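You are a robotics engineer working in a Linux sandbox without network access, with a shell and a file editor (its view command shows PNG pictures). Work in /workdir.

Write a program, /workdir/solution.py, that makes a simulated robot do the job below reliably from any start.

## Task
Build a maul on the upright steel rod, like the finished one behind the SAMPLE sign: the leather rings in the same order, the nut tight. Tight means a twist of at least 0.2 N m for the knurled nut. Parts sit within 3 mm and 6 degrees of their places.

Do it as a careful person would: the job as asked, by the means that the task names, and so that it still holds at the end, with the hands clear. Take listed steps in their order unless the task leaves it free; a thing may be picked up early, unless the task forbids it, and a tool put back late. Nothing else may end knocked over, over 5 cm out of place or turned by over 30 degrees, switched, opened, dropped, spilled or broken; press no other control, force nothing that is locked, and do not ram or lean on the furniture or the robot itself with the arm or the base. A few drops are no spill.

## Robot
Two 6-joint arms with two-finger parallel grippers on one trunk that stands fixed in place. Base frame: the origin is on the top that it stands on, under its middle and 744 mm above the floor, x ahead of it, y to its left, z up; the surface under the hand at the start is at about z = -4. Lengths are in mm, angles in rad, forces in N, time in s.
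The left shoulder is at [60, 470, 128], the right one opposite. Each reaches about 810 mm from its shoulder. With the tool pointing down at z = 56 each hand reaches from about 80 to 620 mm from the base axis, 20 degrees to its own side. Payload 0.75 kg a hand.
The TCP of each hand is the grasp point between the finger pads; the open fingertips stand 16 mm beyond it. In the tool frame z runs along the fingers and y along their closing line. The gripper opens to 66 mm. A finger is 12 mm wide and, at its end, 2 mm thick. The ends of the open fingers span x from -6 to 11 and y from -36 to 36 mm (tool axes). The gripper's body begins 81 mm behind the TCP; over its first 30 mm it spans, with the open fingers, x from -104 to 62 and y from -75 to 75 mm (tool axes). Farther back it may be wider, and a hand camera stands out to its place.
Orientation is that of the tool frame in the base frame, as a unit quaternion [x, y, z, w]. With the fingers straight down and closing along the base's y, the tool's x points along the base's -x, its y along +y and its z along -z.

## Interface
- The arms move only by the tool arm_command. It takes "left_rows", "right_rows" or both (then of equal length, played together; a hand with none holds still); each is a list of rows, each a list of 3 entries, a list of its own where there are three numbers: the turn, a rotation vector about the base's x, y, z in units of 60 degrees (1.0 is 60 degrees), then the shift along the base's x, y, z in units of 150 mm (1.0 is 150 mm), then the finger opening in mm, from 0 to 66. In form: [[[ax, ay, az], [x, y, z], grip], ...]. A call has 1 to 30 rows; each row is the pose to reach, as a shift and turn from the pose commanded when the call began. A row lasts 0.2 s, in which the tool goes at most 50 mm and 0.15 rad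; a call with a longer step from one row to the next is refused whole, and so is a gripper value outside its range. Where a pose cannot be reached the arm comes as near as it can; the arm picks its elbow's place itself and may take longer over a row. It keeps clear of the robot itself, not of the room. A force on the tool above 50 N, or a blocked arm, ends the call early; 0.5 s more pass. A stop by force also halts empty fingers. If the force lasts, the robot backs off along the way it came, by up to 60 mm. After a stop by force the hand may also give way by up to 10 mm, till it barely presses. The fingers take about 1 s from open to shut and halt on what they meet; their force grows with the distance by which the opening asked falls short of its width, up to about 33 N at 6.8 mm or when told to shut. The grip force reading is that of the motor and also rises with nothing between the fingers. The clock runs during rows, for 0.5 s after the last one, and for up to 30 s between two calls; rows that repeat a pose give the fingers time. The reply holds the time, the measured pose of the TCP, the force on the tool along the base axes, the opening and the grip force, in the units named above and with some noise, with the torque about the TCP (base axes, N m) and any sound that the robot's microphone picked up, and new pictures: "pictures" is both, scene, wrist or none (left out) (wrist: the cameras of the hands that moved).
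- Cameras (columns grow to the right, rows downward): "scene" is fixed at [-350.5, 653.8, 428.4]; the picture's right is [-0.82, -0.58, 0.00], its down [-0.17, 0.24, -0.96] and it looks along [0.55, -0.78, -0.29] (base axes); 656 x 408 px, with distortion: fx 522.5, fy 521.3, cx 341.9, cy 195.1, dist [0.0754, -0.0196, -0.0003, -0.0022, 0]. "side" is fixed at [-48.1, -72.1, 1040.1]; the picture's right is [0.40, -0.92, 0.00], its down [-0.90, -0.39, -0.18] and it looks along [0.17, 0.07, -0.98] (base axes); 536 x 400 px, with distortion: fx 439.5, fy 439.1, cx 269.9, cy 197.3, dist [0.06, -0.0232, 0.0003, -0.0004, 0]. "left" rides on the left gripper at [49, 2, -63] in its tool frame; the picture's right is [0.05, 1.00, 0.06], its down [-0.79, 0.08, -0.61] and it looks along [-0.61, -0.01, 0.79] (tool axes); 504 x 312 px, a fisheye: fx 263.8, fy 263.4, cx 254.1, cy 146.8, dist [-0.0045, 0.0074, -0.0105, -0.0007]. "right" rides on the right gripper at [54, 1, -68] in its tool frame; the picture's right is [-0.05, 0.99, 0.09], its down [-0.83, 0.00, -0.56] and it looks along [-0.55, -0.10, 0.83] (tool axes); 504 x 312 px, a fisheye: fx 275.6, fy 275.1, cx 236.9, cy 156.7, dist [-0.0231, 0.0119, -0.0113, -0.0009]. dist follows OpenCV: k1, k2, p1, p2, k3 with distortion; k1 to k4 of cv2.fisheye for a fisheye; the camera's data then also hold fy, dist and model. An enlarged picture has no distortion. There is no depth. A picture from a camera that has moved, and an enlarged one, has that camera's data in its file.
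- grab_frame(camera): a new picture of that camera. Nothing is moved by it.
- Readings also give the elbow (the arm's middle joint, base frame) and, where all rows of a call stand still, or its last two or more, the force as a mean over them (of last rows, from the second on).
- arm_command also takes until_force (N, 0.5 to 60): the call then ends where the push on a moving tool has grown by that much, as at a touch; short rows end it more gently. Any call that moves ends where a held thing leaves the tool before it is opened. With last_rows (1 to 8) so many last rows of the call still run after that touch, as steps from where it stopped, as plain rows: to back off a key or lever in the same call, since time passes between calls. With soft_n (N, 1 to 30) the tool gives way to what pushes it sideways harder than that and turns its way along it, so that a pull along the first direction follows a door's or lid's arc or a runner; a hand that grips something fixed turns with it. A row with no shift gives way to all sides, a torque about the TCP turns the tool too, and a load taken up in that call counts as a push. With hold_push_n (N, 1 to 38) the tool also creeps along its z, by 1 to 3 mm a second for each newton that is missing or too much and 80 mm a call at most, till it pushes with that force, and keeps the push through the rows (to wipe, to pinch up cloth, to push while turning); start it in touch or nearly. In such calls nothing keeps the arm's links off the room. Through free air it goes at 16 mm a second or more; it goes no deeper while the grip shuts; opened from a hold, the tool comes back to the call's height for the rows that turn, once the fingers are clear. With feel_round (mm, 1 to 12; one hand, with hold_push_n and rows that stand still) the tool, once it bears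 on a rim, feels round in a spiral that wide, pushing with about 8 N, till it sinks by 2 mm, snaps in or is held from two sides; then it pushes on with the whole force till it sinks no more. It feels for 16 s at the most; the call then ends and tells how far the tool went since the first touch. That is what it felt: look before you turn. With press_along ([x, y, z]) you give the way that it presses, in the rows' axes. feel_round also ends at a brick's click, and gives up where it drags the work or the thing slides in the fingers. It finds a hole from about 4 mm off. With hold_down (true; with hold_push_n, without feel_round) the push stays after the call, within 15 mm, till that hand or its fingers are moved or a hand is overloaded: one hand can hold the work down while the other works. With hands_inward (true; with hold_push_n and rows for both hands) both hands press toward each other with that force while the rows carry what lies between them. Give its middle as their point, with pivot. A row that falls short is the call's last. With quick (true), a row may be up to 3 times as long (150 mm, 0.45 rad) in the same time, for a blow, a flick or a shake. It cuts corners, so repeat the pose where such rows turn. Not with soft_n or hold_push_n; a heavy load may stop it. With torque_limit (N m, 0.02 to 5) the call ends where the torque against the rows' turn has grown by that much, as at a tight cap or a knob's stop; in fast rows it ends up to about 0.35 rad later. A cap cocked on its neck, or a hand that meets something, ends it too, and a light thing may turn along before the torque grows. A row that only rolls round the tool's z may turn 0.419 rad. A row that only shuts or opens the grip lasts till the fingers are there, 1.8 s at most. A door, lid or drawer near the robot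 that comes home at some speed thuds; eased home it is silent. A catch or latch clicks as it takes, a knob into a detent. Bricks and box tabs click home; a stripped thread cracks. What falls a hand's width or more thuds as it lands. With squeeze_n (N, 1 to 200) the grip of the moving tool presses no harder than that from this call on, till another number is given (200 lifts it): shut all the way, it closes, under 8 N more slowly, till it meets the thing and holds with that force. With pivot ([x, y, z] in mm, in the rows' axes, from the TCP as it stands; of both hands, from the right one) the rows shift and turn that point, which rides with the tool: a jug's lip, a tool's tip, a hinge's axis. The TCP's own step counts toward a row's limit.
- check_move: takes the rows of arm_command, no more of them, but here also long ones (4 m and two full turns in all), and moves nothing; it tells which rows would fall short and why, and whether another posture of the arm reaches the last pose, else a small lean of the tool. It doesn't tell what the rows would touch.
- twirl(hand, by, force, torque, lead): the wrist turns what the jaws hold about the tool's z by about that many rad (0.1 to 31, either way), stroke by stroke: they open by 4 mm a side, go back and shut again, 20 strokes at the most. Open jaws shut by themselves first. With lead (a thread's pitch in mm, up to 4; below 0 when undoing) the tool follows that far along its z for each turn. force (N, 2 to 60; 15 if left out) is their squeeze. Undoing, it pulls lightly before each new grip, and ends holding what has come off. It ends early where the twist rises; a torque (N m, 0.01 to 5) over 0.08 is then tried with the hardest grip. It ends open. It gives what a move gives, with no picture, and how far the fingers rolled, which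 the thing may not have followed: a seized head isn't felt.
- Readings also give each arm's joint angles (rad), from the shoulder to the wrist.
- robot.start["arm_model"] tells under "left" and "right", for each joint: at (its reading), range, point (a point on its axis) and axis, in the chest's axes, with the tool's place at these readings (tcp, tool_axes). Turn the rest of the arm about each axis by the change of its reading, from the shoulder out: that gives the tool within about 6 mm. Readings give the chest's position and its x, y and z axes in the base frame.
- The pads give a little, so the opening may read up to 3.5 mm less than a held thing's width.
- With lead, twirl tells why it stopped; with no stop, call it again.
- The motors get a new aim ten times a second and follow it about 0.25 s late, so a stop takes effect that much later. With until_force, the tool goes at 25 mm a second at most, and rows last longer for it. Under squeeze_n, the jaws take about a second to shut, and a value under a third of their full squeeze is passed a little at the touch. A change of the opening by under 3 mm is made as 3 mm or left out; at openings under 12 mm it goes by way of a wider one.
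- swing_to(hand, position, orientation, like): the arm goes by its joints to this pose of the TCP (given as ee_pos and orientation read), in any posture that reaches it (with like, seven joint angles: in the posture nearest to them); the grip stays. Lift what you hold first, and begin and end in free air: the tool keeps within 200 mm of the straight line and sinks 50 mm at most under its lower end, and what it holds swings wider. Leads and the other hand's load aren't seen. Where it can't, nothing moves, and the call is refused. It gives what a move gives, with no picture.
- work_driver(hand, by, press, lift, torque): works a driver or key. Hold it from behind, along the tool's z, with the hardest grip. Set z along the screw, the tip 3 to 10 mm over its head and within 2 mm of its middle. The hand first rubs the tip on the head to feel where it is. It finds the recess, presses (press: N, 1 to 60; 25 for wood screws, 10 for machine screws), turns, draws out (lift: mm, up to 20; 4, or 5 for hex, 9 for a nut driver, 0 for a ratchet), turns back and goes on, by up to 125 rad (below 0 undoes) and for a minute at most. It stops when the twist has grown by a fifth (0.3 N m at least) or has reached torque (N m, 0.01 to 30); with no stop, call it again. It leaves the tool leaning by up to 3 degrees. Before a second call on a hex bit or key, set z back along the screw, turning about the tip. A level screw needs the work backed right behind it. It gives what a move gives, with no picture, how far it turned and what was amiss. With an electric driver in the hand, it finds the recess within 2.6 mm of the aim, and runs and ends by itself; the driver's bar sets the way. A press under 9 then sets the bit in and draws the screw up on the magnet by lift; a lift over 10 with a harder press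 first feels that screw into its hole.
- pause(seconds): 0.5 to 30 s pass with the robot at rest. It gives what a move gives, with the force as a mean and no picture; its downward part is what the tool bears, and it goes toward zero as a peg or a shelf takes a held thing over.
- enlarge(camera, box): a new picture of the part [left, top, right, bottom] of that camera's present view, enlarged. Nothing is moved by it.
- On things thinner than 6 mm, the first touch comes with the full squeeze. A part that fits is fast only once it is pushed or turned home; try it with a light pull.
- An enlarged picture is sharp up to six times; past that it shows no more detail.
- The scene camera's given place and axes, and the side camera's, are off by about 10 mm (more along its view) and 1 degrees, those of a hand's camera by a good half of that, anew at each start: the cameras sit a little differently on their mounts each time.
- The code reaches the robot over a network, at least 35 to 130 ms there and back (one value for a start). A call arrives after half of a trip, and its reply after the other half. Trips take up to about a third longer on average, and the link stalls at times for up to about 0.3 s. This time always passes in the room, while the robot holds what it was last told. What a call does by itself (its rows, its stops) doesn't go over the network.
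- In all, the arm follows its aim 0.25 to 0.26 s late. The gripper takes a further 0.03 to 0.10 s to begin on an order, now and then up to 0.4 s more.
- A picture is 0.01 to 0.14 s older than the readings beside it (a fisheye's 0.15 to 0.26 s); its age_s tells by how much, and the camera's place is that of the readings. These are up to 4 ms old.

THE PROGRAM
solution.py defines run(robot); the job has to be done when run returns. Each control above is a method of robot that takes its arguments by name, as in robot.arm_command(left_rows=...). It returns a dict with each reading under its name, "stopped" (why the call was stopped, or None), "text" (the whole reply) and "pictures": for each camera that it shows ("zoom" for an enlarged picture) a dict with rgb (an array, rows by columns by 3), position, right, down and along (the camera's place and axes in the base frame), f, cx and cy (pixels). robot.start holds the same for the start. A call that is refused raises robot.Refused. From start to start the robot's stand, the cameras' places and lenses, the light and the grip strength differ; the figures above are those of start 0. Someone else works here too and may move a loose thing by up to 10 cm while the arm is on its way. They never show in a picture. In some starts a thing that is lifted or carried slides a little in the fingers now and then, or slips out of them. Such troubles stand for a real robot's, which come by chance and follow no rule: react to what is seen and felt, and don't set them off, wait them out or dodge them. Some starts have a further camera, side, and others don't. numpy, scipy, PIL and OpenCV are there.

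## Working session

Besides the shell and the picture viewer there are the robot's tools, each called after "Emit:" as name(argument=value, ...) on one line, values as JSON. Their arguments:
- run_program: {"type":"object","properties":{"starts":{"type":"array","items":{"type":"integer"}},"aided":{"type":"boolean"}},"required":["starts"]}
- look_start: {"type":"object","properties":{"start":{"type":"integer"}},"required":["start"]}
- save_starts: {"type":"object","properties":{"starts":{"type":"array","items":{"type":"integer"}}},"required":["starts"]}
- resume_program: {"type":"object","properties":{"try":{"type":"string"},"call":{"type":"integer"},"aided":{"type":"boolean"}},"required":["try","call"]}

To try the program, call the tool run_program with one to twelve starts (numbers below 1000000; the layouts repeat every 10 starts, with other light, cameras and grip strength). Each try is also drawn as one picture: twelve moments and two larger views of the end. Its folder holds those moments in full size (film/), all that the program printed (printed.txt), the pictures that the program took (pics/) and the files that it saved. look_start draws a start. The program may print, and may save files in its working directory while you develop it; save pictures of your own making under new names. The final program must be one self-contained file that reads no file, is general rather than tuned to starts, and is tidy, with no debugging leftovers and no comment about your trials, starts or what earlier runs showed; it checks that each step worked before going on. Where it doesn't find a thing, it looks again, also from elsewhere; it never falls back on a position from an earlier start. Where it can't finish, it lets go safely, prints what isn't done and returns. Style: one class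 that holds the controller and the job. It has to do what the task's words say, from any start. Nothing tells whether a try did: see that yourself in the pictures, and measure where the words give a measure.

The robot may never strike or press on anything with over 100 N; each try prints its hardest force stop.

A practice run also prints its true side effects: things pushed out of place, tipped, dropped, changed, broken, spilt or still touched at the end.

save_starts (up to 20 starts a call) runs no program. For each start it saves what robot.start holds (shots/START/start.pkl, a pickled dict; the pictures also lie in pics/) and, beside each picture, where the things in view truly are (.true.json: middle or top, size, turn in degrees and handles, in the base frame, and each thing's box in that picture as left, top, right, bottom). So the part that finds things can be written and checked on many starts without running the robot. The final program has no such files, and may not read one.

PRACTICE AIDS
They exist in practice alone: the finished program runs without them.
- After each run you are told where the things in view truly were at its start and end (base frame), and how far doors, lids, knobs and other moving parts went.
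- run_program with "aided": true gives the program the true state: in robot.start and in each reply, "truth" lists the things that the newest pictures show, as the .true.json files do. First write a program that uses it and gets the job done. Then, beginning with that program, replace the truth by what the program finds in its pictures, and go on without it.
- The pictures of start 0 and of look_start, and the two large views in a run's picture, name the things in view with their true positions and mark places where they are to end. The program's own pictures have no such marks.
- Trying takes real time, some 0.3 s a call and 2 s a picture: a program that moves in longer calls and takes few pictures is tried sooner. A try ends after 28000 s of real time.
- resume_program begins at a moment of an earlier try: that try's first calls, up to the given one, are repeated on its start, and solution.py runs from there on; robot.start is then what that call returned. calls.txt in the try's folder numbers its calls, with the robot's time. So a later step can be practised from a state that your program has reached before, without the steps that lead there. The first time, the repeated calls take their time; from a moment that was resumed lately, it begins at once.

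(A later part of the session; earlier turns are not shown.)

View /tmp/m.png

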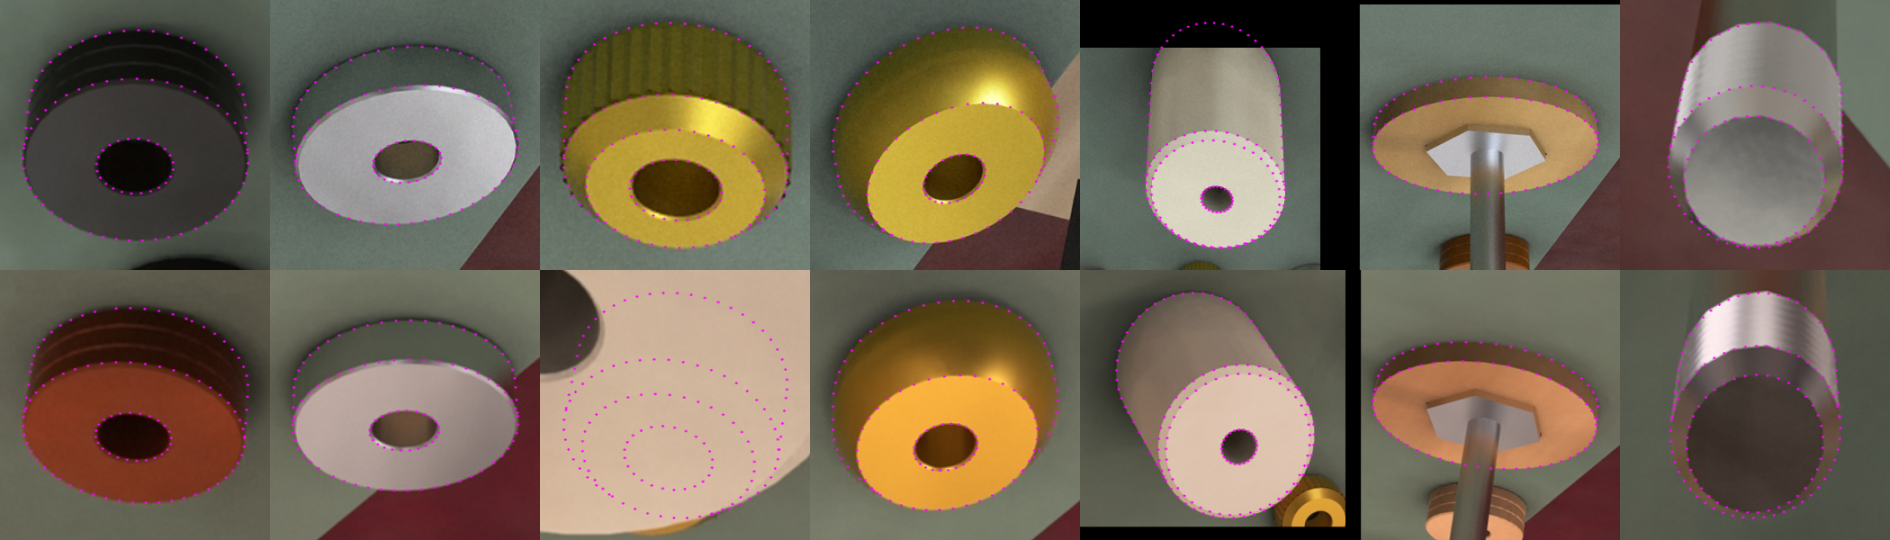

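```bash
cd /workdir && ls -la . dev runs && cat dev/maul.py
```

```text
.:
total 32
drwxr-xr-x  7 agent agent 4096 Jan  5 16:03 .
drwxr-xr-x 22 root  root  4096 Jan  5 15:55 ..
drwxr-xr-x  3 agent agent 4096 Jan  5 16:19 dev
drwxr-xr-x  2 agent agent 4096 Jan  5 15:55 pics
drwxr-xr-x 14 agent agent 4096 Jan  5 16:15 runs
drwxr-xr-x 22 agent agent 4096 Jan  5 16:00 shots
-rw-r--r--  1 agent agent 2289 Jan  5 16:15 solution.py
drwxr-xr-x  3 agent agent 4096 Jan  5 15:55 start0

dev:
total 92
drwxr-xr-x 3 agent agent  4096 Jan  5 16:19 .
drwxr-xr-x 7 agent agent  4096 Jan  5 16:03 ..
drwxr-xr-x 2 agent agent  4096 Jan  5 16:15 __pycache__
-rw-r--r-- 1 agent agent  2931 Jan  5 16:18 an1.py
-rw-r--r-- 1 agent agent  6674 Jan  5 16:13 core.py
-rw-r--r-- 1 agent agent  3309 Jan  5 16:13 fing.py
-rw-r--r-- 1 agent agent  2365 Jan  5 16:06 kin.py
-rw-r--r-- 1 agent agent  1812 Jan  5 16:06 kin2.py
-rw-r--r-- 1 agent agent  1060 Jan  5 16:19 lag.py
-rw-r--r-- 1 agent agent  3015 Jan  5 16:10 lib.py
-rw-r--r-- 1 agent agent 28187 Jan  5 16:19 maul.py
-rw-r--r-- 1 agent agent  1408 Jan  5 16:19 mont.py
-rw-r--r-- 1 agent agent  4060 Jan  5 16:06 pnp.py
-rw-r--r-- 1 agent agent  1760 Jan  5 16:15 rec.py
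-rw-r--r-- 1 agent agent  2292 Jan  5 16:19 shp.py
-rw-r--r-- 1 agent agent  1078 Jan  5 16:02 truth.py

runs:
total 56
drwxr-xr-x 14 agent agent 4096 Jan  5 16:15 .
drwxr-xr-x  7 agent agent 4096 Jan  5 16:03 ..
drwxr-xr-x  4 agent agent 4096 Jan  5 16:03 002_start0
drwxr-xr-x  4 agent agent 4096 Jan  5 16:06 003_start0
drwxr-xr-x  4 agent agent 4096 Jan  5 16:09 004_start2
drwxr-xr-x  4 agent agent 4096 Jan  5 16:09 004_start3
drwxr-xr-x  4 agent agent 4096 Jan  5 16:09 004_start6
drwxr-xr-x  4 agent agent 4096 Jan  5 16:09 004_start7
drwxr-xr-x  4 agent agent 4096 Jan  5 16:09 004_start9
drwxr-xr-x  4 agent agent 4096 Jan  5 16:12 005_start0
drwxr-xr-x  4 agent agent 4096 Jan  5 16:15 006_start0
drwxr-xr-x  4 agent agent 4096 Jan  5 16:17 006_start3
drwxr-xr-x  4 agent agent 4096 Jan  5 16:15 006_start6
drwxr-xr-x  4 agent agent 4096 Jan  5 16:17 006_start9
"""Build a maul on the upright rod, like the sample.

Every thing of the job is a body of revolution. The hand cameras find it by its outline, and the same
sightings calibrate the arms. Each part is then measured in the fingers, brought over the rod's tip as
the same camera sees it, threaded on and checked on the stack. Lengths are in mm.
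"""
from types import SimpleNamespace as Record

import cv2
import numpy as np
from scipy.optimize import least_squares, linear_sum_assignment
from scipy.spatial.transform import Rotation

UP = np.array([0.0, 0.0, 1.0])
SIDE = {"left": 1, "right": -1}
JOINTS = [0, 1, 3, 4, 5, 6]
OPEN = 66.0
TIP = 16.0  # the fingertips stand this far beyond the TCP
LINK_WEIGHTS = np.array([0, 7.8, 3.1, 4.0, 1.2, 6.9])  # N
FRICTION_LAG = np.array([0.003, 0.006, 0.009, 0.004, 0.004, 0.004])  # rad
# How far an arm may be off its readings: joint offsets, sag per N m, the camera's mount, the arm's foot.
ERROR_SPREAD = np.r_[0.02, 0.02, 0.02, 0.05, 0.05, 0.05, 1e-6, 0.004, 0.005, 0.02, 0.02, 1e-6,
                     [0.003] * 3, [0.4] * 3, [0.004] * 3, [1.5] * 3]


def shape(profile, creases, hole=None):
    """A convex body of revolution: (radius, height) from foot to top, its visible creases, its bore."""
    profile = np.array(profile, float)
    height = profile[-1, 1]
    return Record(profile=profile - [0, height], creases=creases, hole=hole, height=height,
                  radius=profile[:, 0].max())


# Proportions of the things; their common scale is measured. A thing's place is the middle of its top.
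SHAPES = {
    "ring": shape([(15.9, 0), (16.5, 0.6), (16.5, 10.8), (16.3, 11)], [2], 5.65),
    "pommel": shape([(18.6, 0), (19, 0.4), (19, 8.5), (18.5, 9)], [2], 5.85),
    "nut": shape([(14.05, 0), (13.95, 12), (11.1, 15)], [1, 2], 5.7),
    "collar": shape([(21, 0), (21.1, 7.5), (18.6, 12), (16.6, 15)], [3], 5.8),
    "head": shape([(25.5, 0), (27, 2), (24.6, 68.1), (22.6, 70)], [2, 3], 5.5),
    "stand": shape([(32, 0), (32, 6)], [1]),
    "tip": shape([(5.05, 0), (5.05, 10.6), (4.0, 12.4)], [1, 2]),
}
TOP_HEIGHT = {kind: body.height for kind, body in SHAPES.items()} | {"tip": 214.0}


# ---------------------------------------------------------------- geometry

def unit(v):
    return v / (np.linalg.norm(v, axis=-1, keepdims=True) + 1e-12)


def pose(rotation, position):
    matrix = np.zeros(np.shape(rotation)[:-2] + (4, 4))
    matrix[..., :3, :3], matrix[..., :3, 3], matrix[..., 3, 3] = rotation, position, 1
    return matrix


def twist(x):
    """The pose given by a rotation vector and a shift."""
    return pose(Rotation.from_rotvec(x[:3]).as_matrix(), x[3:])


def difference(goal, start):
    """Rotation vector and shift, in base axes, that lead from one pose to another."""
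    turn = Rotation.from_matrix(goal[:3, :3] @ start[:3, :3].T).as_rotvec()
    return np.r_[turn, goal[:3, 3] - start[:3, 3]]


def out_of(frame, points):
    return np.asarray(points) @ frame[:3, :3].T + frame[:3, 3]


def into(frame, points):
    return (np.asarray(points) - frame[:3, 3]) @ frame[:3, :3]


def downward(heading, pitch=0.0, roll=0.0):
    """Tool axes with the fingers down and the camera looking along the heading (degrees)."""
    return Rotation.from_euler("ZYX", [heading, pitch, roll], degrees=True).as_matrix() @ np.diag([-1.0, 1, -1])


def chain(model, q):
    """Tool pose, joint axes and joint points of an arm, for one set of joint angles or many."""
    frame, axes, points = np.eye(4), [], []
    for k, (axis, point) in enumerate(zip(model.axes, model.points)):
        turn = Rotation.from_rotvec((q[..., k, None] - model.at[k]) * axis).as_matrix()
        frame = frame @ pose(turn, point - turn @ point)
        axes.append(frame[..., :3, :3] @ axis)
        points.append(frame[..., :3, :3] @ point + frame[..., :3, 3])
    return frame @ model.tool, np.stack(axes, -2), np.stack(points, -2)


def jacobian(tool, axes, points):
    return np.vstack([axes.T, np.cross(axes, tool[:3, 3] - points).T])


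# ---------------------------------------------------------------- cameras

def lens_project(lens, points):
    """Pixels of points given in the camera's frame."""
    if lens.get("model") == "fisheye":
        side = np.hypot(points[..., 0], points[..., 1]) + 1e-9
        angle = np.arctan2(side, points[..., 2])
        gain = angle * np.polyval([*lens["dist"][::-1], 1], angle ** 2) / side
    else:
        gain = 1 / np.maximum(points[..., 2], 1e-3)
    return points[..., :2] * gain[..., None] * [lens["f"], lens.get("fy", lens["f"])] + [lens["cx"], lens["cy"]]


def sample(image, pixels):
    """The image's values at a 2-D array of pixel positions."""
    return cv2.remap(image, pixels.astype(np.float32), None, cv2.INTER_LINEAR, borderMode=cv2.BORDER_REPLICATE)


def inside(image, pixels, margin):
    return ((pixels >= margin) & (pixels <= np.array(image.shape[1::-1]) - 1 - margin)).all(-1)


def across(lens, points, tangents):
    """Pixels of outline points (camera frame) and the outline's normals there."""
    pixels = lens_project(lens, points)
    along = unit(lens_project(lens, points + 0.1 * tangents) - pixels)
    return pixels, along[:, ::-1] * [1, -1]


def nearest_edges(image, pixels, normals, reach):
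    """For each pixel: how far along its normal the most likely edge lies, and how strong that is."""
    steps = np.arange(-reach - 1.5, reach + 1.6, 0.5)
    line = pixels[:, None] + steps[:, None] * normals[:, None]
    aside = normals[:, None, ::-1] * [1, -1]
    values = sum(sample(image, line + k * aside) for k in (-1.5, 0, 1.5)) / 3
    slope, steps = np.linalg.norm(values[:, 4:] - values[:, :-4], axis=2), steps[3:-3]
    before, middle, after = slope[:, :-2], slope[:, 1:-1], slope[:, 2:]
    merit = ((middle >= before) & (middle > after)) * np.sqrt(middle) * np.exp(-(steps / reach) ** 2)
    best = np.arange(len(pixels)), merit.argmax(1)
    bend = np.maximum(2 * middle[best] - before[best] - after[best], 1e-6)
    fraction = np.clip((after[best] - before[best]) / (2 * bend), -1, 1)
    return steps[best[1]] + 0.5 * fraction, middle[best] * (merit[best] > 0)


def fit_edges(lens, image, model, spread, reaches, usable):
    """Fit the parameters of model(x) -> (points, tangents) to the image's edges, starting from zero.

    Returns them, and for each point in use whether an edge was found on it.
    """
    x, spread = np.zeros(len(spread)), np.asarray(spread, float)
    for reach in reaches:
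        use = usable(x)
        if use.sum() < 12:
            return x, np.zeros(1, bool)
        pixels, normals = across(lens, *(part[use] for part in model(x)))
        offset, strength = nearest_edges(image, pixels, normals, reach)
        slopes = np.array([((lens_project(lens, model(x + 1e-3 * step)[0][use]) - pixels) * normals).sum(1) * 1e3
                           for step in np.diag(spread)]).T
        trust, miss = strength ** 2 / (strength ** 2 + 8 ** 2), offset
        for width in (reach, reach / 2, reach / 4, reach / 4):
            weighted = slopes.T * trust / (1 + (miss / width) ** 2) ** 2
            change = np.linalg.solve(weighted @ slopes + np.eye(len(x)), weighted @ offset - x / spread)
            miss = offset - slopes @ change
        x = x + change * spread
    return x, (np.abs(miss) < 0.45 * reaches[-1]) & (strength > 4)


def edge_directions(image, floor):
    """For each pixel the doubled angle of its edge normal as a vector, of length 0 (flat) to 1 (sharp edge)."""
    image = cv2.GaussianBlur(image, (0, 0), 0.8)
    gx, gy = cv2.Sobel(image, -1, 1, 0) / 8, cv2.Sobel(image, -1, 0, 1) / 8
    xx, yy, xy = (gx * gx).sum(2), (gy * gy).sum(2), (gx * gy).sum(2)
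    energy = xx + yy
    norm = 0.5 * energy + 0.5 * cv2.dilate(energy, np.ones((3, 3))) + floor ** 2
    return np.dstack([xx - yy, 2 * xy]) / norm[..., None]


def doubled(normals):
    return np.stack([normals[..., 0] ** 2 - normals[..., 1] ** 2, 2 * normals[..., 0] * normals[..., 1]], -1)


# ---------------------------------------------------------------- fingers

def finger_corners(opening):
    """The outline of one finger as the hand's camera sees it: near outer edge, tip, far inner edge."""
    inner = opening / 2 - 0.3
    return np.array([[16.5, inner + 19.0, -24], [8.4, inner + 1.65, TIP], [8.4, inner, TIP], [-1.5, inner, TIP],
                     [-17.6, inner + 4.5, -29]])


def camera_mount(lens, image, nominal, opening):
    """The camera's pose in the tool frame, from the outline of the fingers, and how well that fits."""
    corners = finger_corners(opening)
    pieces = [(a + (np.arange(n)[:, None] + 0.8) / (n + 0.6) * (b - a), np.tile(unit(b - a), (n, 1)))
              for a, b, n in zip(corners, corners[1:], (24, 2, 8, 24))]
    points, tangents = (np.vstack(part) for part in zip(*pieces))
    points, tangents = np.vstack([points, points * [1, -1, 1]]), np.vstack([tangents, tangents * [-1, 1, -1]])
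    shifts = np.mgrid[-16:16.1:1.0, -16:16.1:1.0, -18:18.1:2.0].reshape(3, -1).T
    local = into(nominal, points[::2])
    normals = across(lens, local, tangents[::2] @ nominal[:3, :3])[1]
    pixels, light = lens_project(lens, local - shifts[:, None]), np.log(image.mean(2) + 10)
    contrast = np.clip(sample(light, pixels - 3 * normals) - sample(light, pixels + 3 * normals), -0.4, 0.4)
    rough = nominal @ pose(np.eye(3), shifts[contrast.mean(1).argmax()])

    def model(x):
        mount = rough @ twist(x)
        return into(mount, points), tangents @ mount[:3, :3]

    x, found = fit_edges(lens, image, model, [0.02] * 3 + [4] * 3, (6, 4, 3, 2, 2),
                         lambda x: inside(image, lens_project(lens, model(x)[0]), 4))
    return rough @ twist(x), found.mean()


def in_sight(view, points, margin=3):
    """Which points (camera frame) lie in the picture and not behind a finger."""
    free = inside(view.image, lens_project(view.lens, points), margin) & (points[..., 2] > 1)
    flat = points[..., :2] / np.maximum(points[..., 2:], 1)
    for hull in view.fingers:
        sides, away = np.roll(hull, -1, 0) - hull, flat[..., None, :] - hull
        free &= ((sides[:, 0] * away[..., 1] - sides[:, 1] * away[..., 0]) / np.hypot(*sides.T) < -0.012).any(-1)
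    return free


def finger_hulls(mount, opening):
    corners = finger_corners(opening)
    corners = np.vstack([corners, corners[0] + [6, 7, -16], corners[-1] + [-11, 3, -32], corners[-1] + [-11, 26, -32]])
    sides = [into(mount, corners * [1, side, 1]) for side in (1, -1)]
    return [cv2.convexHull((c[:, :2] / c[:, 2:]).astype(np.float32))[:, 0].astype(float) for c in sides]


# ---------------------------------------------------------------- finding round things

def outline(body, eye):
    """Points and tangents of the edges that an eye sees of a shape, all in the shape's frame."""
    radii, heights = body.profile.T
    outward, upward = np.diff(heights), -np.diff(radii)
    spacing, points, tangents = body.radius / 8, [], []

    def rim(radius, height):
        angles = np.linspace(0, 2 * np.pi, max(24, int(2 * np.pi * radius / spacing)), endpoint=False)
        radial = np.c_[np.cos(angles), np.sin(angles), 0 * angles]
        return radius * radial + height * UP, np.cross(UP, radial), radial

    for k, (radius, height) in enumerate(body.profile):
        ring, along, radial = rim(radius, height)
        facing = outward * ((radial @ eye)[:, None] - radii[:-1]) + upward * (eye[2] - heights[:-1]) > 0
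        facing = np.c_[np.full(len(ring), eye[2] < heights[0]), facing, np.full(len(ring), eye[2] > 0)]
        seen = facing[:, k] | facing[:, k + 1] if k in body.creases else facing[:, k] ^ facing[:, k + 1]
        points.append(ring[seen])
        tangents.append(along[seen])
    for k in np.flatnonzero(outward > 0):
        grazing = (radii[k] - upward[k] * (eye[2] - heights[k]) / outward[k]) / (np.hypot(*eye[:2]) + 1e-9)
        for sign in (1, -1) if abs(grazing) < 1 else ():
            angle = np.arctan2(eye[1], eye[0]) + sign * np.arccos(grazing)
            low, high = np.outer(radii[k:k + 2], [np.cos(angle), np.sin(angle), 0]) + np.outer(heights[k:k + 2], UP)
            count = int(np.linalg.norm(np.cross(high - low, unit(eye - low))) / spacing + 0.5)
            points.append(low + (np.arange(count)[:, None] + 0.5) / max(count, 1) * (high - low))
            tangents.append(np.tile(unit(high - low), (count, 1)))
    if body.hole:
        ring, along, _ = rim(body.hole, 0)
        floor = ring - body.height * UP
        through = np.hypot(*(floor + (eye - floor) * body.height / (eye[2] + body.height))[:, :2].T) < body.hole - 1.5
        points += [ring, floor[through]]
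        tangents += [along, along[through]]
    return np.vstack(points), np.vstack(tangents)


def match_outline(view, body, scale, place, slack, sizes):
    """Slide a shape's outline over the picture, about a guessed pose; gives the best top (camera frame)."""
    frame = np.linalg.inv(view.frame) @ place
    top = frame[:3, 3]
    points, tangents = outline(body, into(frame, np.zeros(3)) / scale)
< truncated lines 317-320 >
... lens_project(view.lens, top + sideways) - middle
    level = max(0, int(2 * np.log2(np.linalg.norm(per_mm, axis=1).min() * body.radius * scale / 20)))
    shrink = 2 ** (-level / 2)
    if level not in view.fields:
        small = cv2.resize(view.image, None, fx=shrink, fy=shrink, interpolation=cv2.INTER_AREA)
        view.fields[level] = np.pad(cv2.GaussianBlur(edge_directions(small, 1.5), (0, 0), 0.7), ((1, 1), (1, 1), (0, 0)))
    count = min(22, int(np.linalg.norm(per_mm, axis=1).max() * shrink * slack / 1.2) + 1)
    shifts = np.mgrid[-count:count + 1, -count:count + 1].reshape(2, -1).T * slack / count
    scores = []
    for size in sizes:
        at = (middle + (pixels - middle) * size + (shifts @ per_mm)[:, None] + 0.5) * shrink + 0.5
        scores.append(np.einsum("spk,pk->s", sample(view.fields[level], at), doubled(normals)) / len(pixels))
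    size, shift = np.unravel_index(np.argmax(scores), np.shape(scores))
    return unit(top + shifts[shift] @ sideways) * np.linalg.norm(top) / sizes[size], scores[size][shift]


def locate(view, body, scale, top, slack, sizes=(0.96, 1, 1.04), lean=1e-4, axes=np.eye(3)):
    """Find a shape near a guessed top: its top and axis, and the share of its outline that is really there."""
    rough, score = match_outline(view, body, scale, pose(axes, top), slack, sizes)
    frame = pose(view.frame[:3, :3].T @ axes, rough)
    size = body.radius * scale * view.lens["f"] / np.linalg.norm(rough)
    last = max(2.0, size / 40)
    for reaches in ((max(2.5, size / 12), max(2.0, size / 20)), (1.3 * last, last, last)):
        points, tangents = outline(body, into(frame, np.zeros(3)) / scale)
        start = pose(view.frame[:3, :3].T @ axes, frame[:3, 3]) if lean < 0.01 else frame

        def model(x):
            moved = start @ twist(np.r_[x[3:], 0, x[:3]])
            return out_of(moved, points * scale), tangents @ moved[:3, :3].T

        x, found = fit_edges(view.lens, view.image, model, [0.05 * np.linalg.norm(rough)] * 3 + [lean] * 2, reaches,
                             lambda x: in_sight(view, model(x)[0]))
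        frame = start @ twist(np.r_[x[3:], 0, x[:3]])
    place = view.frame @ frame
    return Record(top=place[:3, 3], axis=place[:3, 2], place=place, ray=frame[:3, 3] / scale, size=size, score=score,
                  support=found.mean(), seen=len(found) / len(points))


def top_colour(view, body, scale, place):
    """The middle colour of a shape's top face."""
    angles = np.linspace(0, 2 * np.pi, 24, endpoint=False)
    outer = body.profile[-1, 0]
    radii = np.linspace(body.hole or 0.6 * outer, outer, 6)[1:-1, None, None] * scale
    points = into(view.frame, out_of(place, radii * np.c_[np.cos(angles), np.sin(angles), 0 * angles]))
    return np.median(sample(view.image, lens_project(view.lens, points)).reshape(-1, 3), 0)


def round_spots(view, level):
    """Places on a level plane where the picture shows something round, the clearest first."""
    cell = 1.25
    grid = np.dstack(np.meshgrid(np.arange(-80, 560, cell), np.arange(-500, 500, cell)))
    ground = np.dstack([grid, np.full(grid.shape[:2], level)])
    local = into(view.frame, ground)
    coarse = local[::4, ::4]
    steep = (view.frame[2, 3] - level) > 0.55 * np.linalg.norm(coarse, axis=2)
    free = cv2.resize((in_sight(view, coarse) & steep).astype(np.float32), grid.shape[1::-1])
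    field = edge_directions(sample(view.image, lens_project(view.lens, local)), 2.0) * free[..., None]
    offsets = np.dstack(np.meshgrid(*[np.arange(-32, 33) * cell] * 2))
    distance, radial = np.linalg.norm(offsets, axis=2), doubled(unit(offsets))

    def circle(radius):
        band = np.exp(-0.5 * ((distance - radius) / 1.2) ** 2)
        return sum(cv2.filter2D(field[..., k], -1, (band * radial[..., k] / band.sum()).astype(np.float32))
                   for k in (0, 1))

    rims = np.max([circle(radius) for radius in np.arange(11.0, 37, 1.6)], 0)
    score = cv2.GaussianBlur(rims + 0.4 * np.maximum(circle(6.0), 0), (0, 0), 1) * (free > 0.9)
    spots = []
    while len(spots) < 22 and score.max() > 0.3:
        row, column = np.unravel_index(score.argmax(), score.shape)
        spots.append(ground[row, column])
        cv2.circle(score, (int(column), int(row)), int(20 / cell), 0, -1)
    return spots


def on_level(eye, point, level):
    """Where the line of sight through a point meets a level plane."""
    return eye + (point - eye) * (level - eye[2]) / (point[2] - eye[2])


# ---------------------------------------------------------------- the controller and the job

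class MaulBuilder:
    def __init__(self, robot):
        self.robot = robot
        self.arms = [self.describe_arm(name) for name in SIDE]
        self.scale = 1.0
        self.board = 4.0
        self.things = []
        self.sightings = []
        self.take_readings(robot.start)

    # ------------------------------------------------------------ arms

    def describe_arm(self, name):
        start = self.robot.start
        data, lens = start["arm_model"][name], start["pictures"][name]
        chest = pose(np.transpose(start["chest axes"]), start["chest position"])
        model = Record(at=np.array(data["at"])[JOINTS], limits=np.array(data["range"])[JOINTS].T,
                       axes=unit(np.array(data["axis"])[JOINTS]) @ chest[:3, :3].T,
                       points=out_of(chest, np.array(data["point"])[JOINTS]),
                       tool=chest @ pose(Rotation.from_matrix(np.transpose(data["tool_axes"])).as_matrix(), data["tcp"]))
        tool = pose(Rotation.from_quat(start[name + "_orientation"]).as_matrix(), start[name + "_ee_pos"])
        axes = Rotation.from_matrix(np.transpose([lens["right"], lens["down"], lens["along"]])).as_matrix()
        return Record(name=name, side=SIDE[name], model=model, mount=np.linalg.inv(tool) @ pose(axes, lens["position"]),
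                      errors=np.zeros(len(ERROR_SPREAD)), lag=np.zeros(6), grip=OPEN, q=None, opening=OPEN, force=None)

    def take_readings(self, reply):
        """Keep each arm's joint angles, sharpened by the reading of its pose, its opening and its force."""
        for arm in self.arms:
            if arm.name + "_ee_pos" not in reply:
                continue
            q = np.array(reply[arm.name + "_joint angles"])[JOINTS]
            read = pose(Rotation.from_quat(reply[arm.name + "_orientation"]).as_matrix(), reply[arm.name + "_ee_pos"])
            links = chain(arm.model, q)
            trust = np.repeat([1 / 0.0012, 1 / 0.15], 3)
            rows = np.vstack([jacobian(*links) * trust[:, None], np.eye(6) / 0.0007])
            arm.q = q + np.linalg.lstsq(rows, np.r_[difference(read, links[0]) * trust, np.zeros(6)], rcond=None)[0]
            arm.opening = reply[arm.name + "_opening"]
            arm.force = np.array(reply.get(arm.name + "_mean force", reply[arm.name + "_ft_force"]))
        return reply

    @staticmethod
    def true_tool(arm, q=None, errors=None):
        """The tool's true pose at motor angles q: the joints sit off their readings and sag under gravity."""
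        q, errors = arm.q if q is None else q, arm.errors if errors is None else errors
        tool, axes, points = chain(arm.model, q)
        hand = tool[..., :3, :] @ [-10, 0, -100, 1]
        centres = np.concatenate([(points[..., :-1, :] + points[..., 1:, :]) / 2, hand[..., None, :]], -2)
        borne = np.triu(np.ones((6, 6))) * LINK_WEIGHTS
        torque = (axes * np.cross(borne @ centres - borne.sum(1)[:, None] * points, -UP)).sum(-1) / 1000
        return twist(errors[18:]) @ chain(arm.model, q + errors[:6] + errors[6:12] * torque)[0]

    def joints_for(self, arm, goal, q=None):
        """Motor angles that put the true tool at the goal, or None."""
        q = arm.q if q is None else q
        for _ in range(30):
            miss = difference(goal, self.true_tool(arm, q))
            if np.abs(miss * [300, 300, 300, 1, 1, 1]).max() < 0.03:
                q = np.r_[q[:5], (q[5] + np.pi) % (2 * np.pi) - np.pi]
                low, high = arm.model.limits
                return q if (q > low + 0.03).all() and (q < high - 0.03).all() else None
            step = np.linalg.lstsq(jacobian(*chain(arm.model, q)), miss, rcond=None)[0]
            q = q + step / max(1, np.abs(step).max() / 0.5)
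        return None

    def play(self, arm, commands, **options):
        """Send the arm through commanded joint angles; each joint trails its command by its friction."""
        start = chain(arm.model, arm.q + arm.lag)[0]
        steps = [difference(tool, start) for tool in chain(arm.model, np.array(commands))[0]]
        rows = [[(step[:3] / np.radians(60)).tolist(), (step[3:] / 150).tolist(), float(arm.grip)] for step in steps]
        reply = self.take_readings(self.robot.arm_command(**{arm.name + "_rows": rows}, **options))
        arm.lag = np.clip(commands[-1] - arm.q, -FRICTION_LAG, FRICTION_LAG)
        return reply

    def move(self, arm, *goals, step=35.0, **options):
        """Take the true tool along straight lines through the goals. Tells whether nothing stopped it."""
        q, lag, commands = arm.q, arm.lag, []
        for goal in goals:
            first, last, start = q, self.joints_for(arm, goal, q), self.true_tool(arm, q)
            if last is None:
                raise RuntimeError(f"the {arm.name} hand cannot reach {goal[:3, 3].round()}")
            way = difference(goal, start)
            turn = max(np.linalg.norm(way[:3]), np.abs(last - first).max())
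            count = int(max(np.linalg.norm(way[3:]) / step, turn / 0.115)) + 1
            for share in np.arange(1, count + 1) / count:
                blend = first + share * (last - first)
                between = pose(self.true_tool(arm, blend)[:3, :3], start[:3, 3] + share * way[3:])
                reached = self.joints_for(arm, between, blend)
                reached = blend if reached is None else reached
                lag = np.where(np.abs(reached - q) > 0.0006, np.sign(reached - q) * FRICTION_LAG, lag)
                q = reached
                commands.append(q + lag)
        commands.append(commands[-1])
        for k in range(0, len(commands), 24):
            if self.play(arm, commands[k:k + 24], **options)["stopped"]:
                return False
        return True

    def settle(self, arm, goal, tolerance):
        """Close in on a nearby goal till the tool is within the tolerance sideways."""
        for _ in range(6):
            miss = difference(goal, self.true_tool(arm))
            if np.hypot(*miss[3:5]) < tolerance and abs(miss[5]) < 2 * tolerance:
                return
            self.move(arm, goal)

    # ------------------------------------------------------------ looking

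    def view_of(self, arm, lens):
        mount = arm.mount @ twist(arm.errors[12:18])
        return Record(lens=lens, image=lens["rgb"].astype(np.float32), frame=self.true_tool(arm) @ mount,
                      fingers=finger_hulls(arm.mount, arm.opening), fields={})

    def look(self, arm):
        return self.view_of(arm, self.robot.grab_frame(camera=arm.name)["pictures"][arm.name])

    def look_closely(self, arm, point, radius):
        """An enlarged view of a ball round a point."""
        lens = self.robot.start["pictures"][arm.name]
        height, width = lens["rgb"].shape[:2]
        local = into(self.true_tool(arm) @ arm.mount, point)
        half = np.clip(lens["f"] * radius / np.linalg.norm(local), 36, 120)
        middle = np.clip(lens_project(lens, local), half, [width - half, height - half])
        box = [int(value) for value in (*(middle - half), *(middle + half))]
        return self.view_of(arm, self.robot.enlarge(camera=arm.name, box=box)["pictures"]["zoom"])

    def viewpoint(self, arm, target, height, heading, pitch=0.0, roll=0.0, slant=22.0):
        """The tool pose at a height from which the camera sees the target clear of the fingers."""
        axes = downward(heading, pitch, roll)
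        sight = axes @ [-np.sin(np.radians(slant)), 0, np.cos(np.radians(slant))]
        offset = axes @ arm.mount[:3, 3]
        return pose(axes, target + sight * (height + offset[2] - target[2]) / sight[2] - offset)

    # ------------------------------------------------------------ the map of the board

    def top_of(self, thing):
        return np.r_[thing.xy, self.board + self.scale * TOP_HEIGHT[thing.kind]]

    def note(self, arm, thing, found):
        self.sightings.append(Record(arm=arm, q=arm.q, thing=thing, ray=found.ray, size=found.size))

    def calibrate(self):
        """Solve for the arms' errors, the board's height, the things' scale and places from all sightings."""
        things = list({id(s.thing): s.thing for s in self.sightings}.values())
        number = {id(thing): k for k, thing in enumerate(things)}
        heights, groups = np.array([TOP_HEIGHT[thing.kind] for thing in things]), []
        for k, arm in enumerate(self.arms):
            own = [(s.q, number[id(s.thing)], s.ray, s.size) for s in self.sightings if s.arm is arm]
            if own:
                q, which, rays, sizes = map(np.array, zip(*own))
                groups.append((k, *np.unique(q, axis=0, return_inverse=True), which, rays, sizes))

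        def unpack(x):
            errors, (board, scale), places = np.split(x, [2 * len(ERROR_SPREAD), 2 * len(ERROR_SPREAD) + 2])
            return errors.reshape(2, -1) * ERROR_SPREAD, board, scale, places.reshape(-1, 2)

        def misfit(x):
            errors, board, scale, places = unpack(x)
            tops, parts = np.c_[places, board + scale * heights], []
            for k, q, shot, which, rays, sizes in groups:
                arm = self.arms[k]
                cameras = (self.true_tool(arm, q, errors[k]) @ arm.mount @ twist(errors[k, 12:18]))[shot.ravel()]
                local = np.einsum("ni,nij->nj", tops[which] - cameras[:, :3, 3], cameras[:, :3, :3])
                distance = np.linalg.norm(local, axis=1)
                miss = np.c_[np.cross(unit(local), unit(rays)) / (0.0006 + 0.15 / distance[:, None]),
                             np.log(distance / scale / np.linalg.norm(rays, axis=1)) / (0.003 + 0.3 / sizes)]
                square = (miss ** 2).sum(1, keepdims=True) / 9 + 1e-9
                parts.append((miss * np.sqrt(np.log1p(square) / square) ** softness).ravel())
            return np.concatenate([(errors / ERROR_SPREAD).ravel(), [(board - 4) / 8, (scale - 1) / 0.06], *parts])

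        x = np.concatenate([*(arm.errors / ERROR_SPREAD for arm in self.arms), [self.board, self.scale],
                            *(thing.xy for thing in things)])
        for softness in (0.6, 1.0):
            x = least_squares(misfit, x, x_scale="jac", max_nfev=12, ftol=1e-3).x
        errors, self.board, self.scale, places = unpack(x)
        for arm, own in zip(self.arms, errors):
            arm.errors = own
        for thing, xy in zip(things, places):
            thing.xy = xy
```

```bash
cd /workdir && cat solution.py && cat dev/rec.py dev/lag.py dev/an1.py dev/mont.py
```

```text
import sys; sys.path.insert(0,'/workdir/dev')
from maul import *
from rec import *
def run(robot):
    robot=Rec(robot);b=MaulBuilder(robot);T={}
    def note():
        for t in robot.last.get('truth',[]):
            if 'size' in t and any(w in t['name'] for w in('ring','maul head','collar','pommel','nut','rod','finished')): T[t['name'],round(t['centre'][0]/20),round(t['centre'][1]/20)]=t
    note()
    for a in b.arms:
        p=b.true_tool(a);p[2,3]=320;b.move(a,p)
    for a in b.arms:
        b.move(a,pose(downward(-85*a.side,8),[190,360*a.side,310]))
        v=b.look(a);note();a.mount,ok=camera_mount(v.lens,(v.image+robot.start['pictures'][a.name]['rgb'])/2,a.mount,66);log(a.mount,ok)
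    for a in b.arms:
        g=a.side
        rod=[t for t in T.values() if 'rod' in t['name']][0];smp=[t for t in T.values() if 'finished' in t['name']][0]
        mine=[t for t in T.values() if ('ring' in t['name'])==(g>0) and t is not rod and t is not smp]
        c=np.mean([t['centre'] for t in mine],0);c[2]=10
        tip=np.r_[rod['centre'][:2],rod['foot_top_z'][1]]
        for k,(tg,h,hd,pi,ro) in enumerate([(c,310,-85,5,0),(c,300,-10,15,0),(c,300,-170,15,0),(c,290,-100,0,20),(tip,tip[2]+35,-140,0,0),(tip,tip[2]+35,-80,0,0),(tip,tip[2]+35,-10,0,0),(tip,tip[2]+35,50,0,0),(c,290,-60,0,-20),(c,200,-100,-20,0),(c,110,-100,-20,0),(c,290,-90,0,0),(np.array(smp['centre']),280,-80,-25,0)]):
            goal=b.viewpoint(a,tg,h,hd*g,pi,ro*g)
            if b.joints_for(a,goal) is None: log('unreach',k);continue
            b.move(a,goal);e=[difference(goal,b.true_tool(a))[3:]]
            if tg is tip:
                for i in range(3): b.move(a,goal);e.append(difference(goal,b.true_tool(a))[3:])
            log(a.name,k,*e)
            robot.tag='wide';v=b.look(a);note()
            for t in ([rod] if tg is tip else [smp] if k==12 else (mine[k%2::2] if g>0 else mine)+[rod]):
                p=np.array(t['centre'])
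                if t is rod:p=tip if tg is tip else np.r_[p[:2],10]
                if in_sight(v,into(v.frame,p),15): robot.tag=('tip' if tg is tip else t['name'],t);b.look_closely(a,p,15 if tg is tip else 110 if t is smp else 45)
        b.move(a,pose(downward(-85*a.side,8),[190,360*a.side,310]))
    pickle.dump(list(T.values()),open('truth.pkl','wb'))
import pickle,numpy as np,cv2,glob,time
np.set_printoptions(precision=2,suppress=True,linewidth=180)
_f=None
def log(*a):
    global _f
    if _f is None:_f=open('dbg.txt','a')
    print(*a,file=_f,flush=True)
class Rec:
    """wraps the robot, records every reply (pictures are saved by the runner)"""
    def __init__(s,robot):
        s._r=robot;s.start=robot.start;s.Refused=robot.Refused;s.n=0;s._f=open('calls.pkl','wb');s.tag=None;s.truth={};s.t=0;s._put('start',{},robot.start)
    def _put(s,name,k,r):
        d=dict(r);d['pictures']={c:{a:b for a,b in p.items() if a!='rgb'} for c,p in r.get('pictures',{}).items()}
        s.t=r.get('time',s.t);s.last=r
        pickle.dump(dict(n=s.n,name=name,args=k,reply=d,tag=s.tag),s._f);s._f.flush()
    def __getattr__(s,name):
        def f(**k):
            r=getattr(s._r,name)(**k);s.n+=1;s._put(name,k,r);return r
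        return f
def load(run,images=True):
    out=[];f=open(run+'/calls.pkl','rb')
    while 1:
        try: out.append(pickle.load(f))
        except EOFError: break
    files={c:sorted(glob.glob(f'{run}/pics/*_{c}.png'),key=lambda x:int(x.split('/')[-1].split('_')[0])) for c in ('left','right','zoom','scene','side')}
    for c in out:
        for cam,p in c['reply']['pictures'].items():
            p['file']=files[cam].pop(0) if files[cam] else None
            if images and p['file']:p['rgb']=cv2.imread(p['file'])[...,::-1].copy()
    return out
class Replay:
    Refused=ValueError
    def __init__(s,run): s.calls=load(run);s.start=s.calls[0]['reply'];s.n=0;s.t=0
    def __getattr__(s,name):
        def f(**k):
            s.n+=1;c=s.calls[s.n];assert c['name']==name,(s.n,name,c['name']);s.t=c['reply'].get('time',s.t);s.last=c['reply'];return c['reply']
        return f
import sys; sys.path.insert(0,'/workdir/dev')
from maul import *
from rec import *
from mont import *
P=[[] for _ in range(12)]
for ri,run in enumerate(sys.argv[1:]):
  C=load(run,False);b=MaulBuilder(Record(start=C[0]['reply']))
  for a in b.arms:
    b.take_readings(C[0]['reply']);T=chain(a.model,a.q)[0];D=[]
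    for c in C[1:]:
        q0=a.q;b.take_readings(c['reply']);rows=c['args'].get(a.name+'_rows')
        if not rows:continue
        Ts=[T]+[pose(Rotation.from_rotvec(np.array(r[0])*np.pi/3).as_matrix()@T[:3,:3],T[:3,3]+np.array(r[1])*150) for r in rows];T=Ts[-1]
        qc=b.joints_for(a,T);qp=b.joints_for(a,Ts[-3])
        if qc is None or qp is None: continue
        e=np.zeros(24);e[6:12]=1e-4;tq=np.linalg.solve(jacobian(*chain(a.model,a.q)),difference(b.true_tool(a,a.q,e),b.true_tool(a)))*1e4
        D.append((qc-a.q,qc-qp,tq))
    D=np.array(D)
    for j in range(6):
        P[j].append((np.sign(D[:,1,j])*np.sqrt(abs(D[:,1,j])),D[:,0,j]*1e3));P[6+j].append((D[:,2,j].round(3),D[:,0,j]*1e3))
mont([plot(p) for p in P],cols=6,w=280)
import sys; sys.path.insert(0,'/workdir/dev')
from maul import *
from rec import *
from mont import mont
def draw(v,body,scale,place,crop=1.5):
    fr=np.linalg.inv(v.frame)@place;P,_=outline(body,into(fr,np.zeros(3))/scale);px=lens_project(v.lens,out_of(fr,P*scale))
    c=(px.max(0)+px.min(0))/2;h=(px.max(0)-px.min(0)).max()/2*crop;k=150/h
    im=cv2.warpAffine(np.clip(v.image[...,::-1],0,255).astype(np.uint8),np.array([[k,0,150-k*c[0]],[0,k,150-k*c[1]]]),(300,300))
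    for u in (px-c)*k+150: cv2.circle(im,tuple((u*8).round().astype(int)),6,(255,0,255),-1,cv2.LINE_AA,3)
    return im
def kind_of(n): return 'stand' if 'rod' in n else n.split()[-1]
def do(run):
    R=Replay(run);b=MaulBuilder(R);TH={}
    for a in b.arms:
        ims=[c['reply']['pictures'][a.name] for c in R.calls if a.name in c['reply']['pictures']]
        a.mount,ok=camera_mount(ims[0],np.mean([i['rgb'] for i in ims[:3]],0).astype(np.float32),a.mount,66)
    for ps,(sl,sz) in enumerate([(30,np.arange(.86,1.15,.04)),(10,(.96,1,1.04)),(4,(1,))]):
        b.sightings=[];out=[];b.take_readings(R.start)
        for c in R.calls[1:]:
            b.take_readings(c['reply'])
            if c['name']!='enlarge' or 'finished' in c['tag'][0]:continue
            a=b.arms[c['args']['camera']=='right'];n,t=c['tag'];k=kind_of(n)
            key=(k,round(t['centre'][0]/20),round(t['centre'][1]/20))
            th=TH.setdefault(key,Record(kind=k,xy=np.array(t['centre'][:2]),t=t))
            v=b.view_of(a,c['reply']['pictures']['zoom']);f=locate(v,SHAPES[k],b.scale,b.top_of(th),sl,sz)
            out.append((v,th,f,a))
            if f.support>.6 and f.seen>.7:b.note(a,th,f)
        t0=time.time();b.calibrate();print(ps,len(b.sightings),len(out),'board %.1f scale %.4f'%(b.board,b.scale),'%.1fs'%(time.time()-t0))
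    for a in b.arms: print(np.degrees(a.errors[:6]),(a.errors/ERROR_SPREAD)[7:11],'mount',np.degrees(a.errors[12:15]),a.errors[15:18],'foot',(a.errors/ERROR_SPREAD)[18:])
    print('true board',th.t['foot_top_z'][0],'xy err',np.mean([t.xy-t.t['centre'][:2] for t in TH.values()],0),np.std([t.xy-t.t['centre'][:2] for t in TH.values()],0))
    for k in SHAPES:
        o=[(f.support,f.score,100*np.log(np.linalg.norm(f.top-v.frame[:3,3])/np.linalg.norm(b.top_of(th)-v.frame[:3,3])),np.linalg.norm(np.cross(unit(f.top-v.frame[:3,3]),b.top_of(th)-f.top))) for v,th,f,a in out if th.kind==k and f.seen>.7]
        if o:print(k,len(o),'support,score,range%,lat',np.median(o,0),np.std(o,0))
    return b,out
if __name__=='__main__':
    ims=[];S=[]
    for run in sys.argv[1:]:
        b,out=do(run);S.append((b.scale,[(v,th.kind,f,b.top_of(th)) for v,th,f,a in out]))
        for k in SHAPES:
            o=sorted([x for x in out if x[1].kind==k and x[2].seen>.9],key=lambda x:x[0].frame[2,3])[:1]
            ims+=[draw(v,SHAPES[k],b.scale,f.place,1.2) for v,th,f,a in o]
    pickle.dump(S,open('/tmp/S.pkl','wb'));mont(ims,cols=7,w=270)
import cv2,numpy as np,sys
def mont(files,out='/tmp/m.png',cols=3,w=500):
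    ims=[cv2.imread(f) if isinstance(f,str) else f for f in files]
    ims=[cv2.resize(i,(w,int(i.shape[0]*w/i.shape[1])),interpolation=cv2.INTER_AREA) for i in ims]
    for f,i in zip(files,ims):
        if isinstance(f,str): cv2.putText(i,f.split('/')[-1][:-4],(3,12),0,0.4,(0,255,255),1)
    rows=[]
    for k in range(0,len(ims),cols):
        r=ims[k:k+cols]; h=max(i.shape[0] for i in r)
        row=np.zeros((h,w*cols,3),np.uint8)
        for j,i in enumerate(r): row[:i.shape[0],j*w:j*w+w]=i
        rows.append(row)
    cv2.imwrite(out,np.vstack(rows))
if __name__=='__main__':
    mont(sys.argv[3:],cols=int(sys.argv[1]),w=int(sys.argv[2]))
def plot(series,title='',w=300,h=240):
    im=np.full((h,w,3),255,np.uint8);X=np.concatenate([s[0] for s in series]);Y=np.concatenate([s[1] for s in series])
    x0,x1,y0,y1=X.min(),X.max()+1e-9,Y.min(),Y.max()+1e-9
    f=lambda x,y:(int(10+(x-x0)/(x1-x0)*(w-20)),int(h-15-(y-y0)/(y1-y0)*(h-35)))
    if y0<0<y1:cv2.line(im,f(x0,0),f(x1,0),(180,180,180))
    if x0<0<x1:cv2.line(im,f(0,y0),f(0,y1),(180,180,180))
    for k,(xs,ys) in enumerate(series):
        for x,y in zip(xs,ys):cv2.circle(im,f(x,y),2,[(255,0,0),(0,0,255),(0,160,0),(0,0,0),(200,0,200),(0,170,220)][k%6],-1)
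    cv2.putText(im,f'{title} x[{x0:.3g},{x1:.3g}] y[{y0:.3g},{y1:.3g}]',(2,11),0,.36,(0,0,0));return im
```

```bash
cd /workdir && sed -n 255,275p dev/maul.py && sed -i 's/Ts\[-3\]/Ts[max(-len(Ts),-3)]/' dev/lag.py && python3 dev/lag.py runs/006_start3 runs/006_start9
```

```text
            tangents.append(np.tile(unit(high - low), (count, 1)))
    if body.hole:
        ring, along, _ = rim(body.hole, 0)
        floor = ring - body.height * UP
        through = np.hypot(*(floor + (eye - floor) * body.height / (eye[2] + body.height))[:, :2].T) < body.hole - 1.5
        points += [ring, floor[through]]
        tangents += [along, along[through]]
    return np.vstack(points), np.vstack(tangents)


def match_outline(view, body, scale, place, slack, sizes):
    """Slide a shape's outline over the picture, about a guessed pose; gives the best top (camera frame)."""
    frame = np.linalg.inv(view.frame) @ place
    top = frame[:3, 3]
    points, tangents = outline(body, into(frame, np.zeros(3)) / scale)
    pixels, normals = across(view.lens, out_of(frame, points * scale), tangents @ frame[:3, :3].T)
    sideways = unit(np.cross(top, [[0, 1, 0], np.cross(top, [0, 1, 0])]))
    middle = lens_project(view.lens, top)
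    per_mm = lens_project(view.lens, top + sideways) - middle
    level = max(0, int(2 * np.log2(np.linalg.norm(per_mm, axis=1).min() * body.radius * scale / 20)))
    shrink = 2 ** (-level / 2)
```

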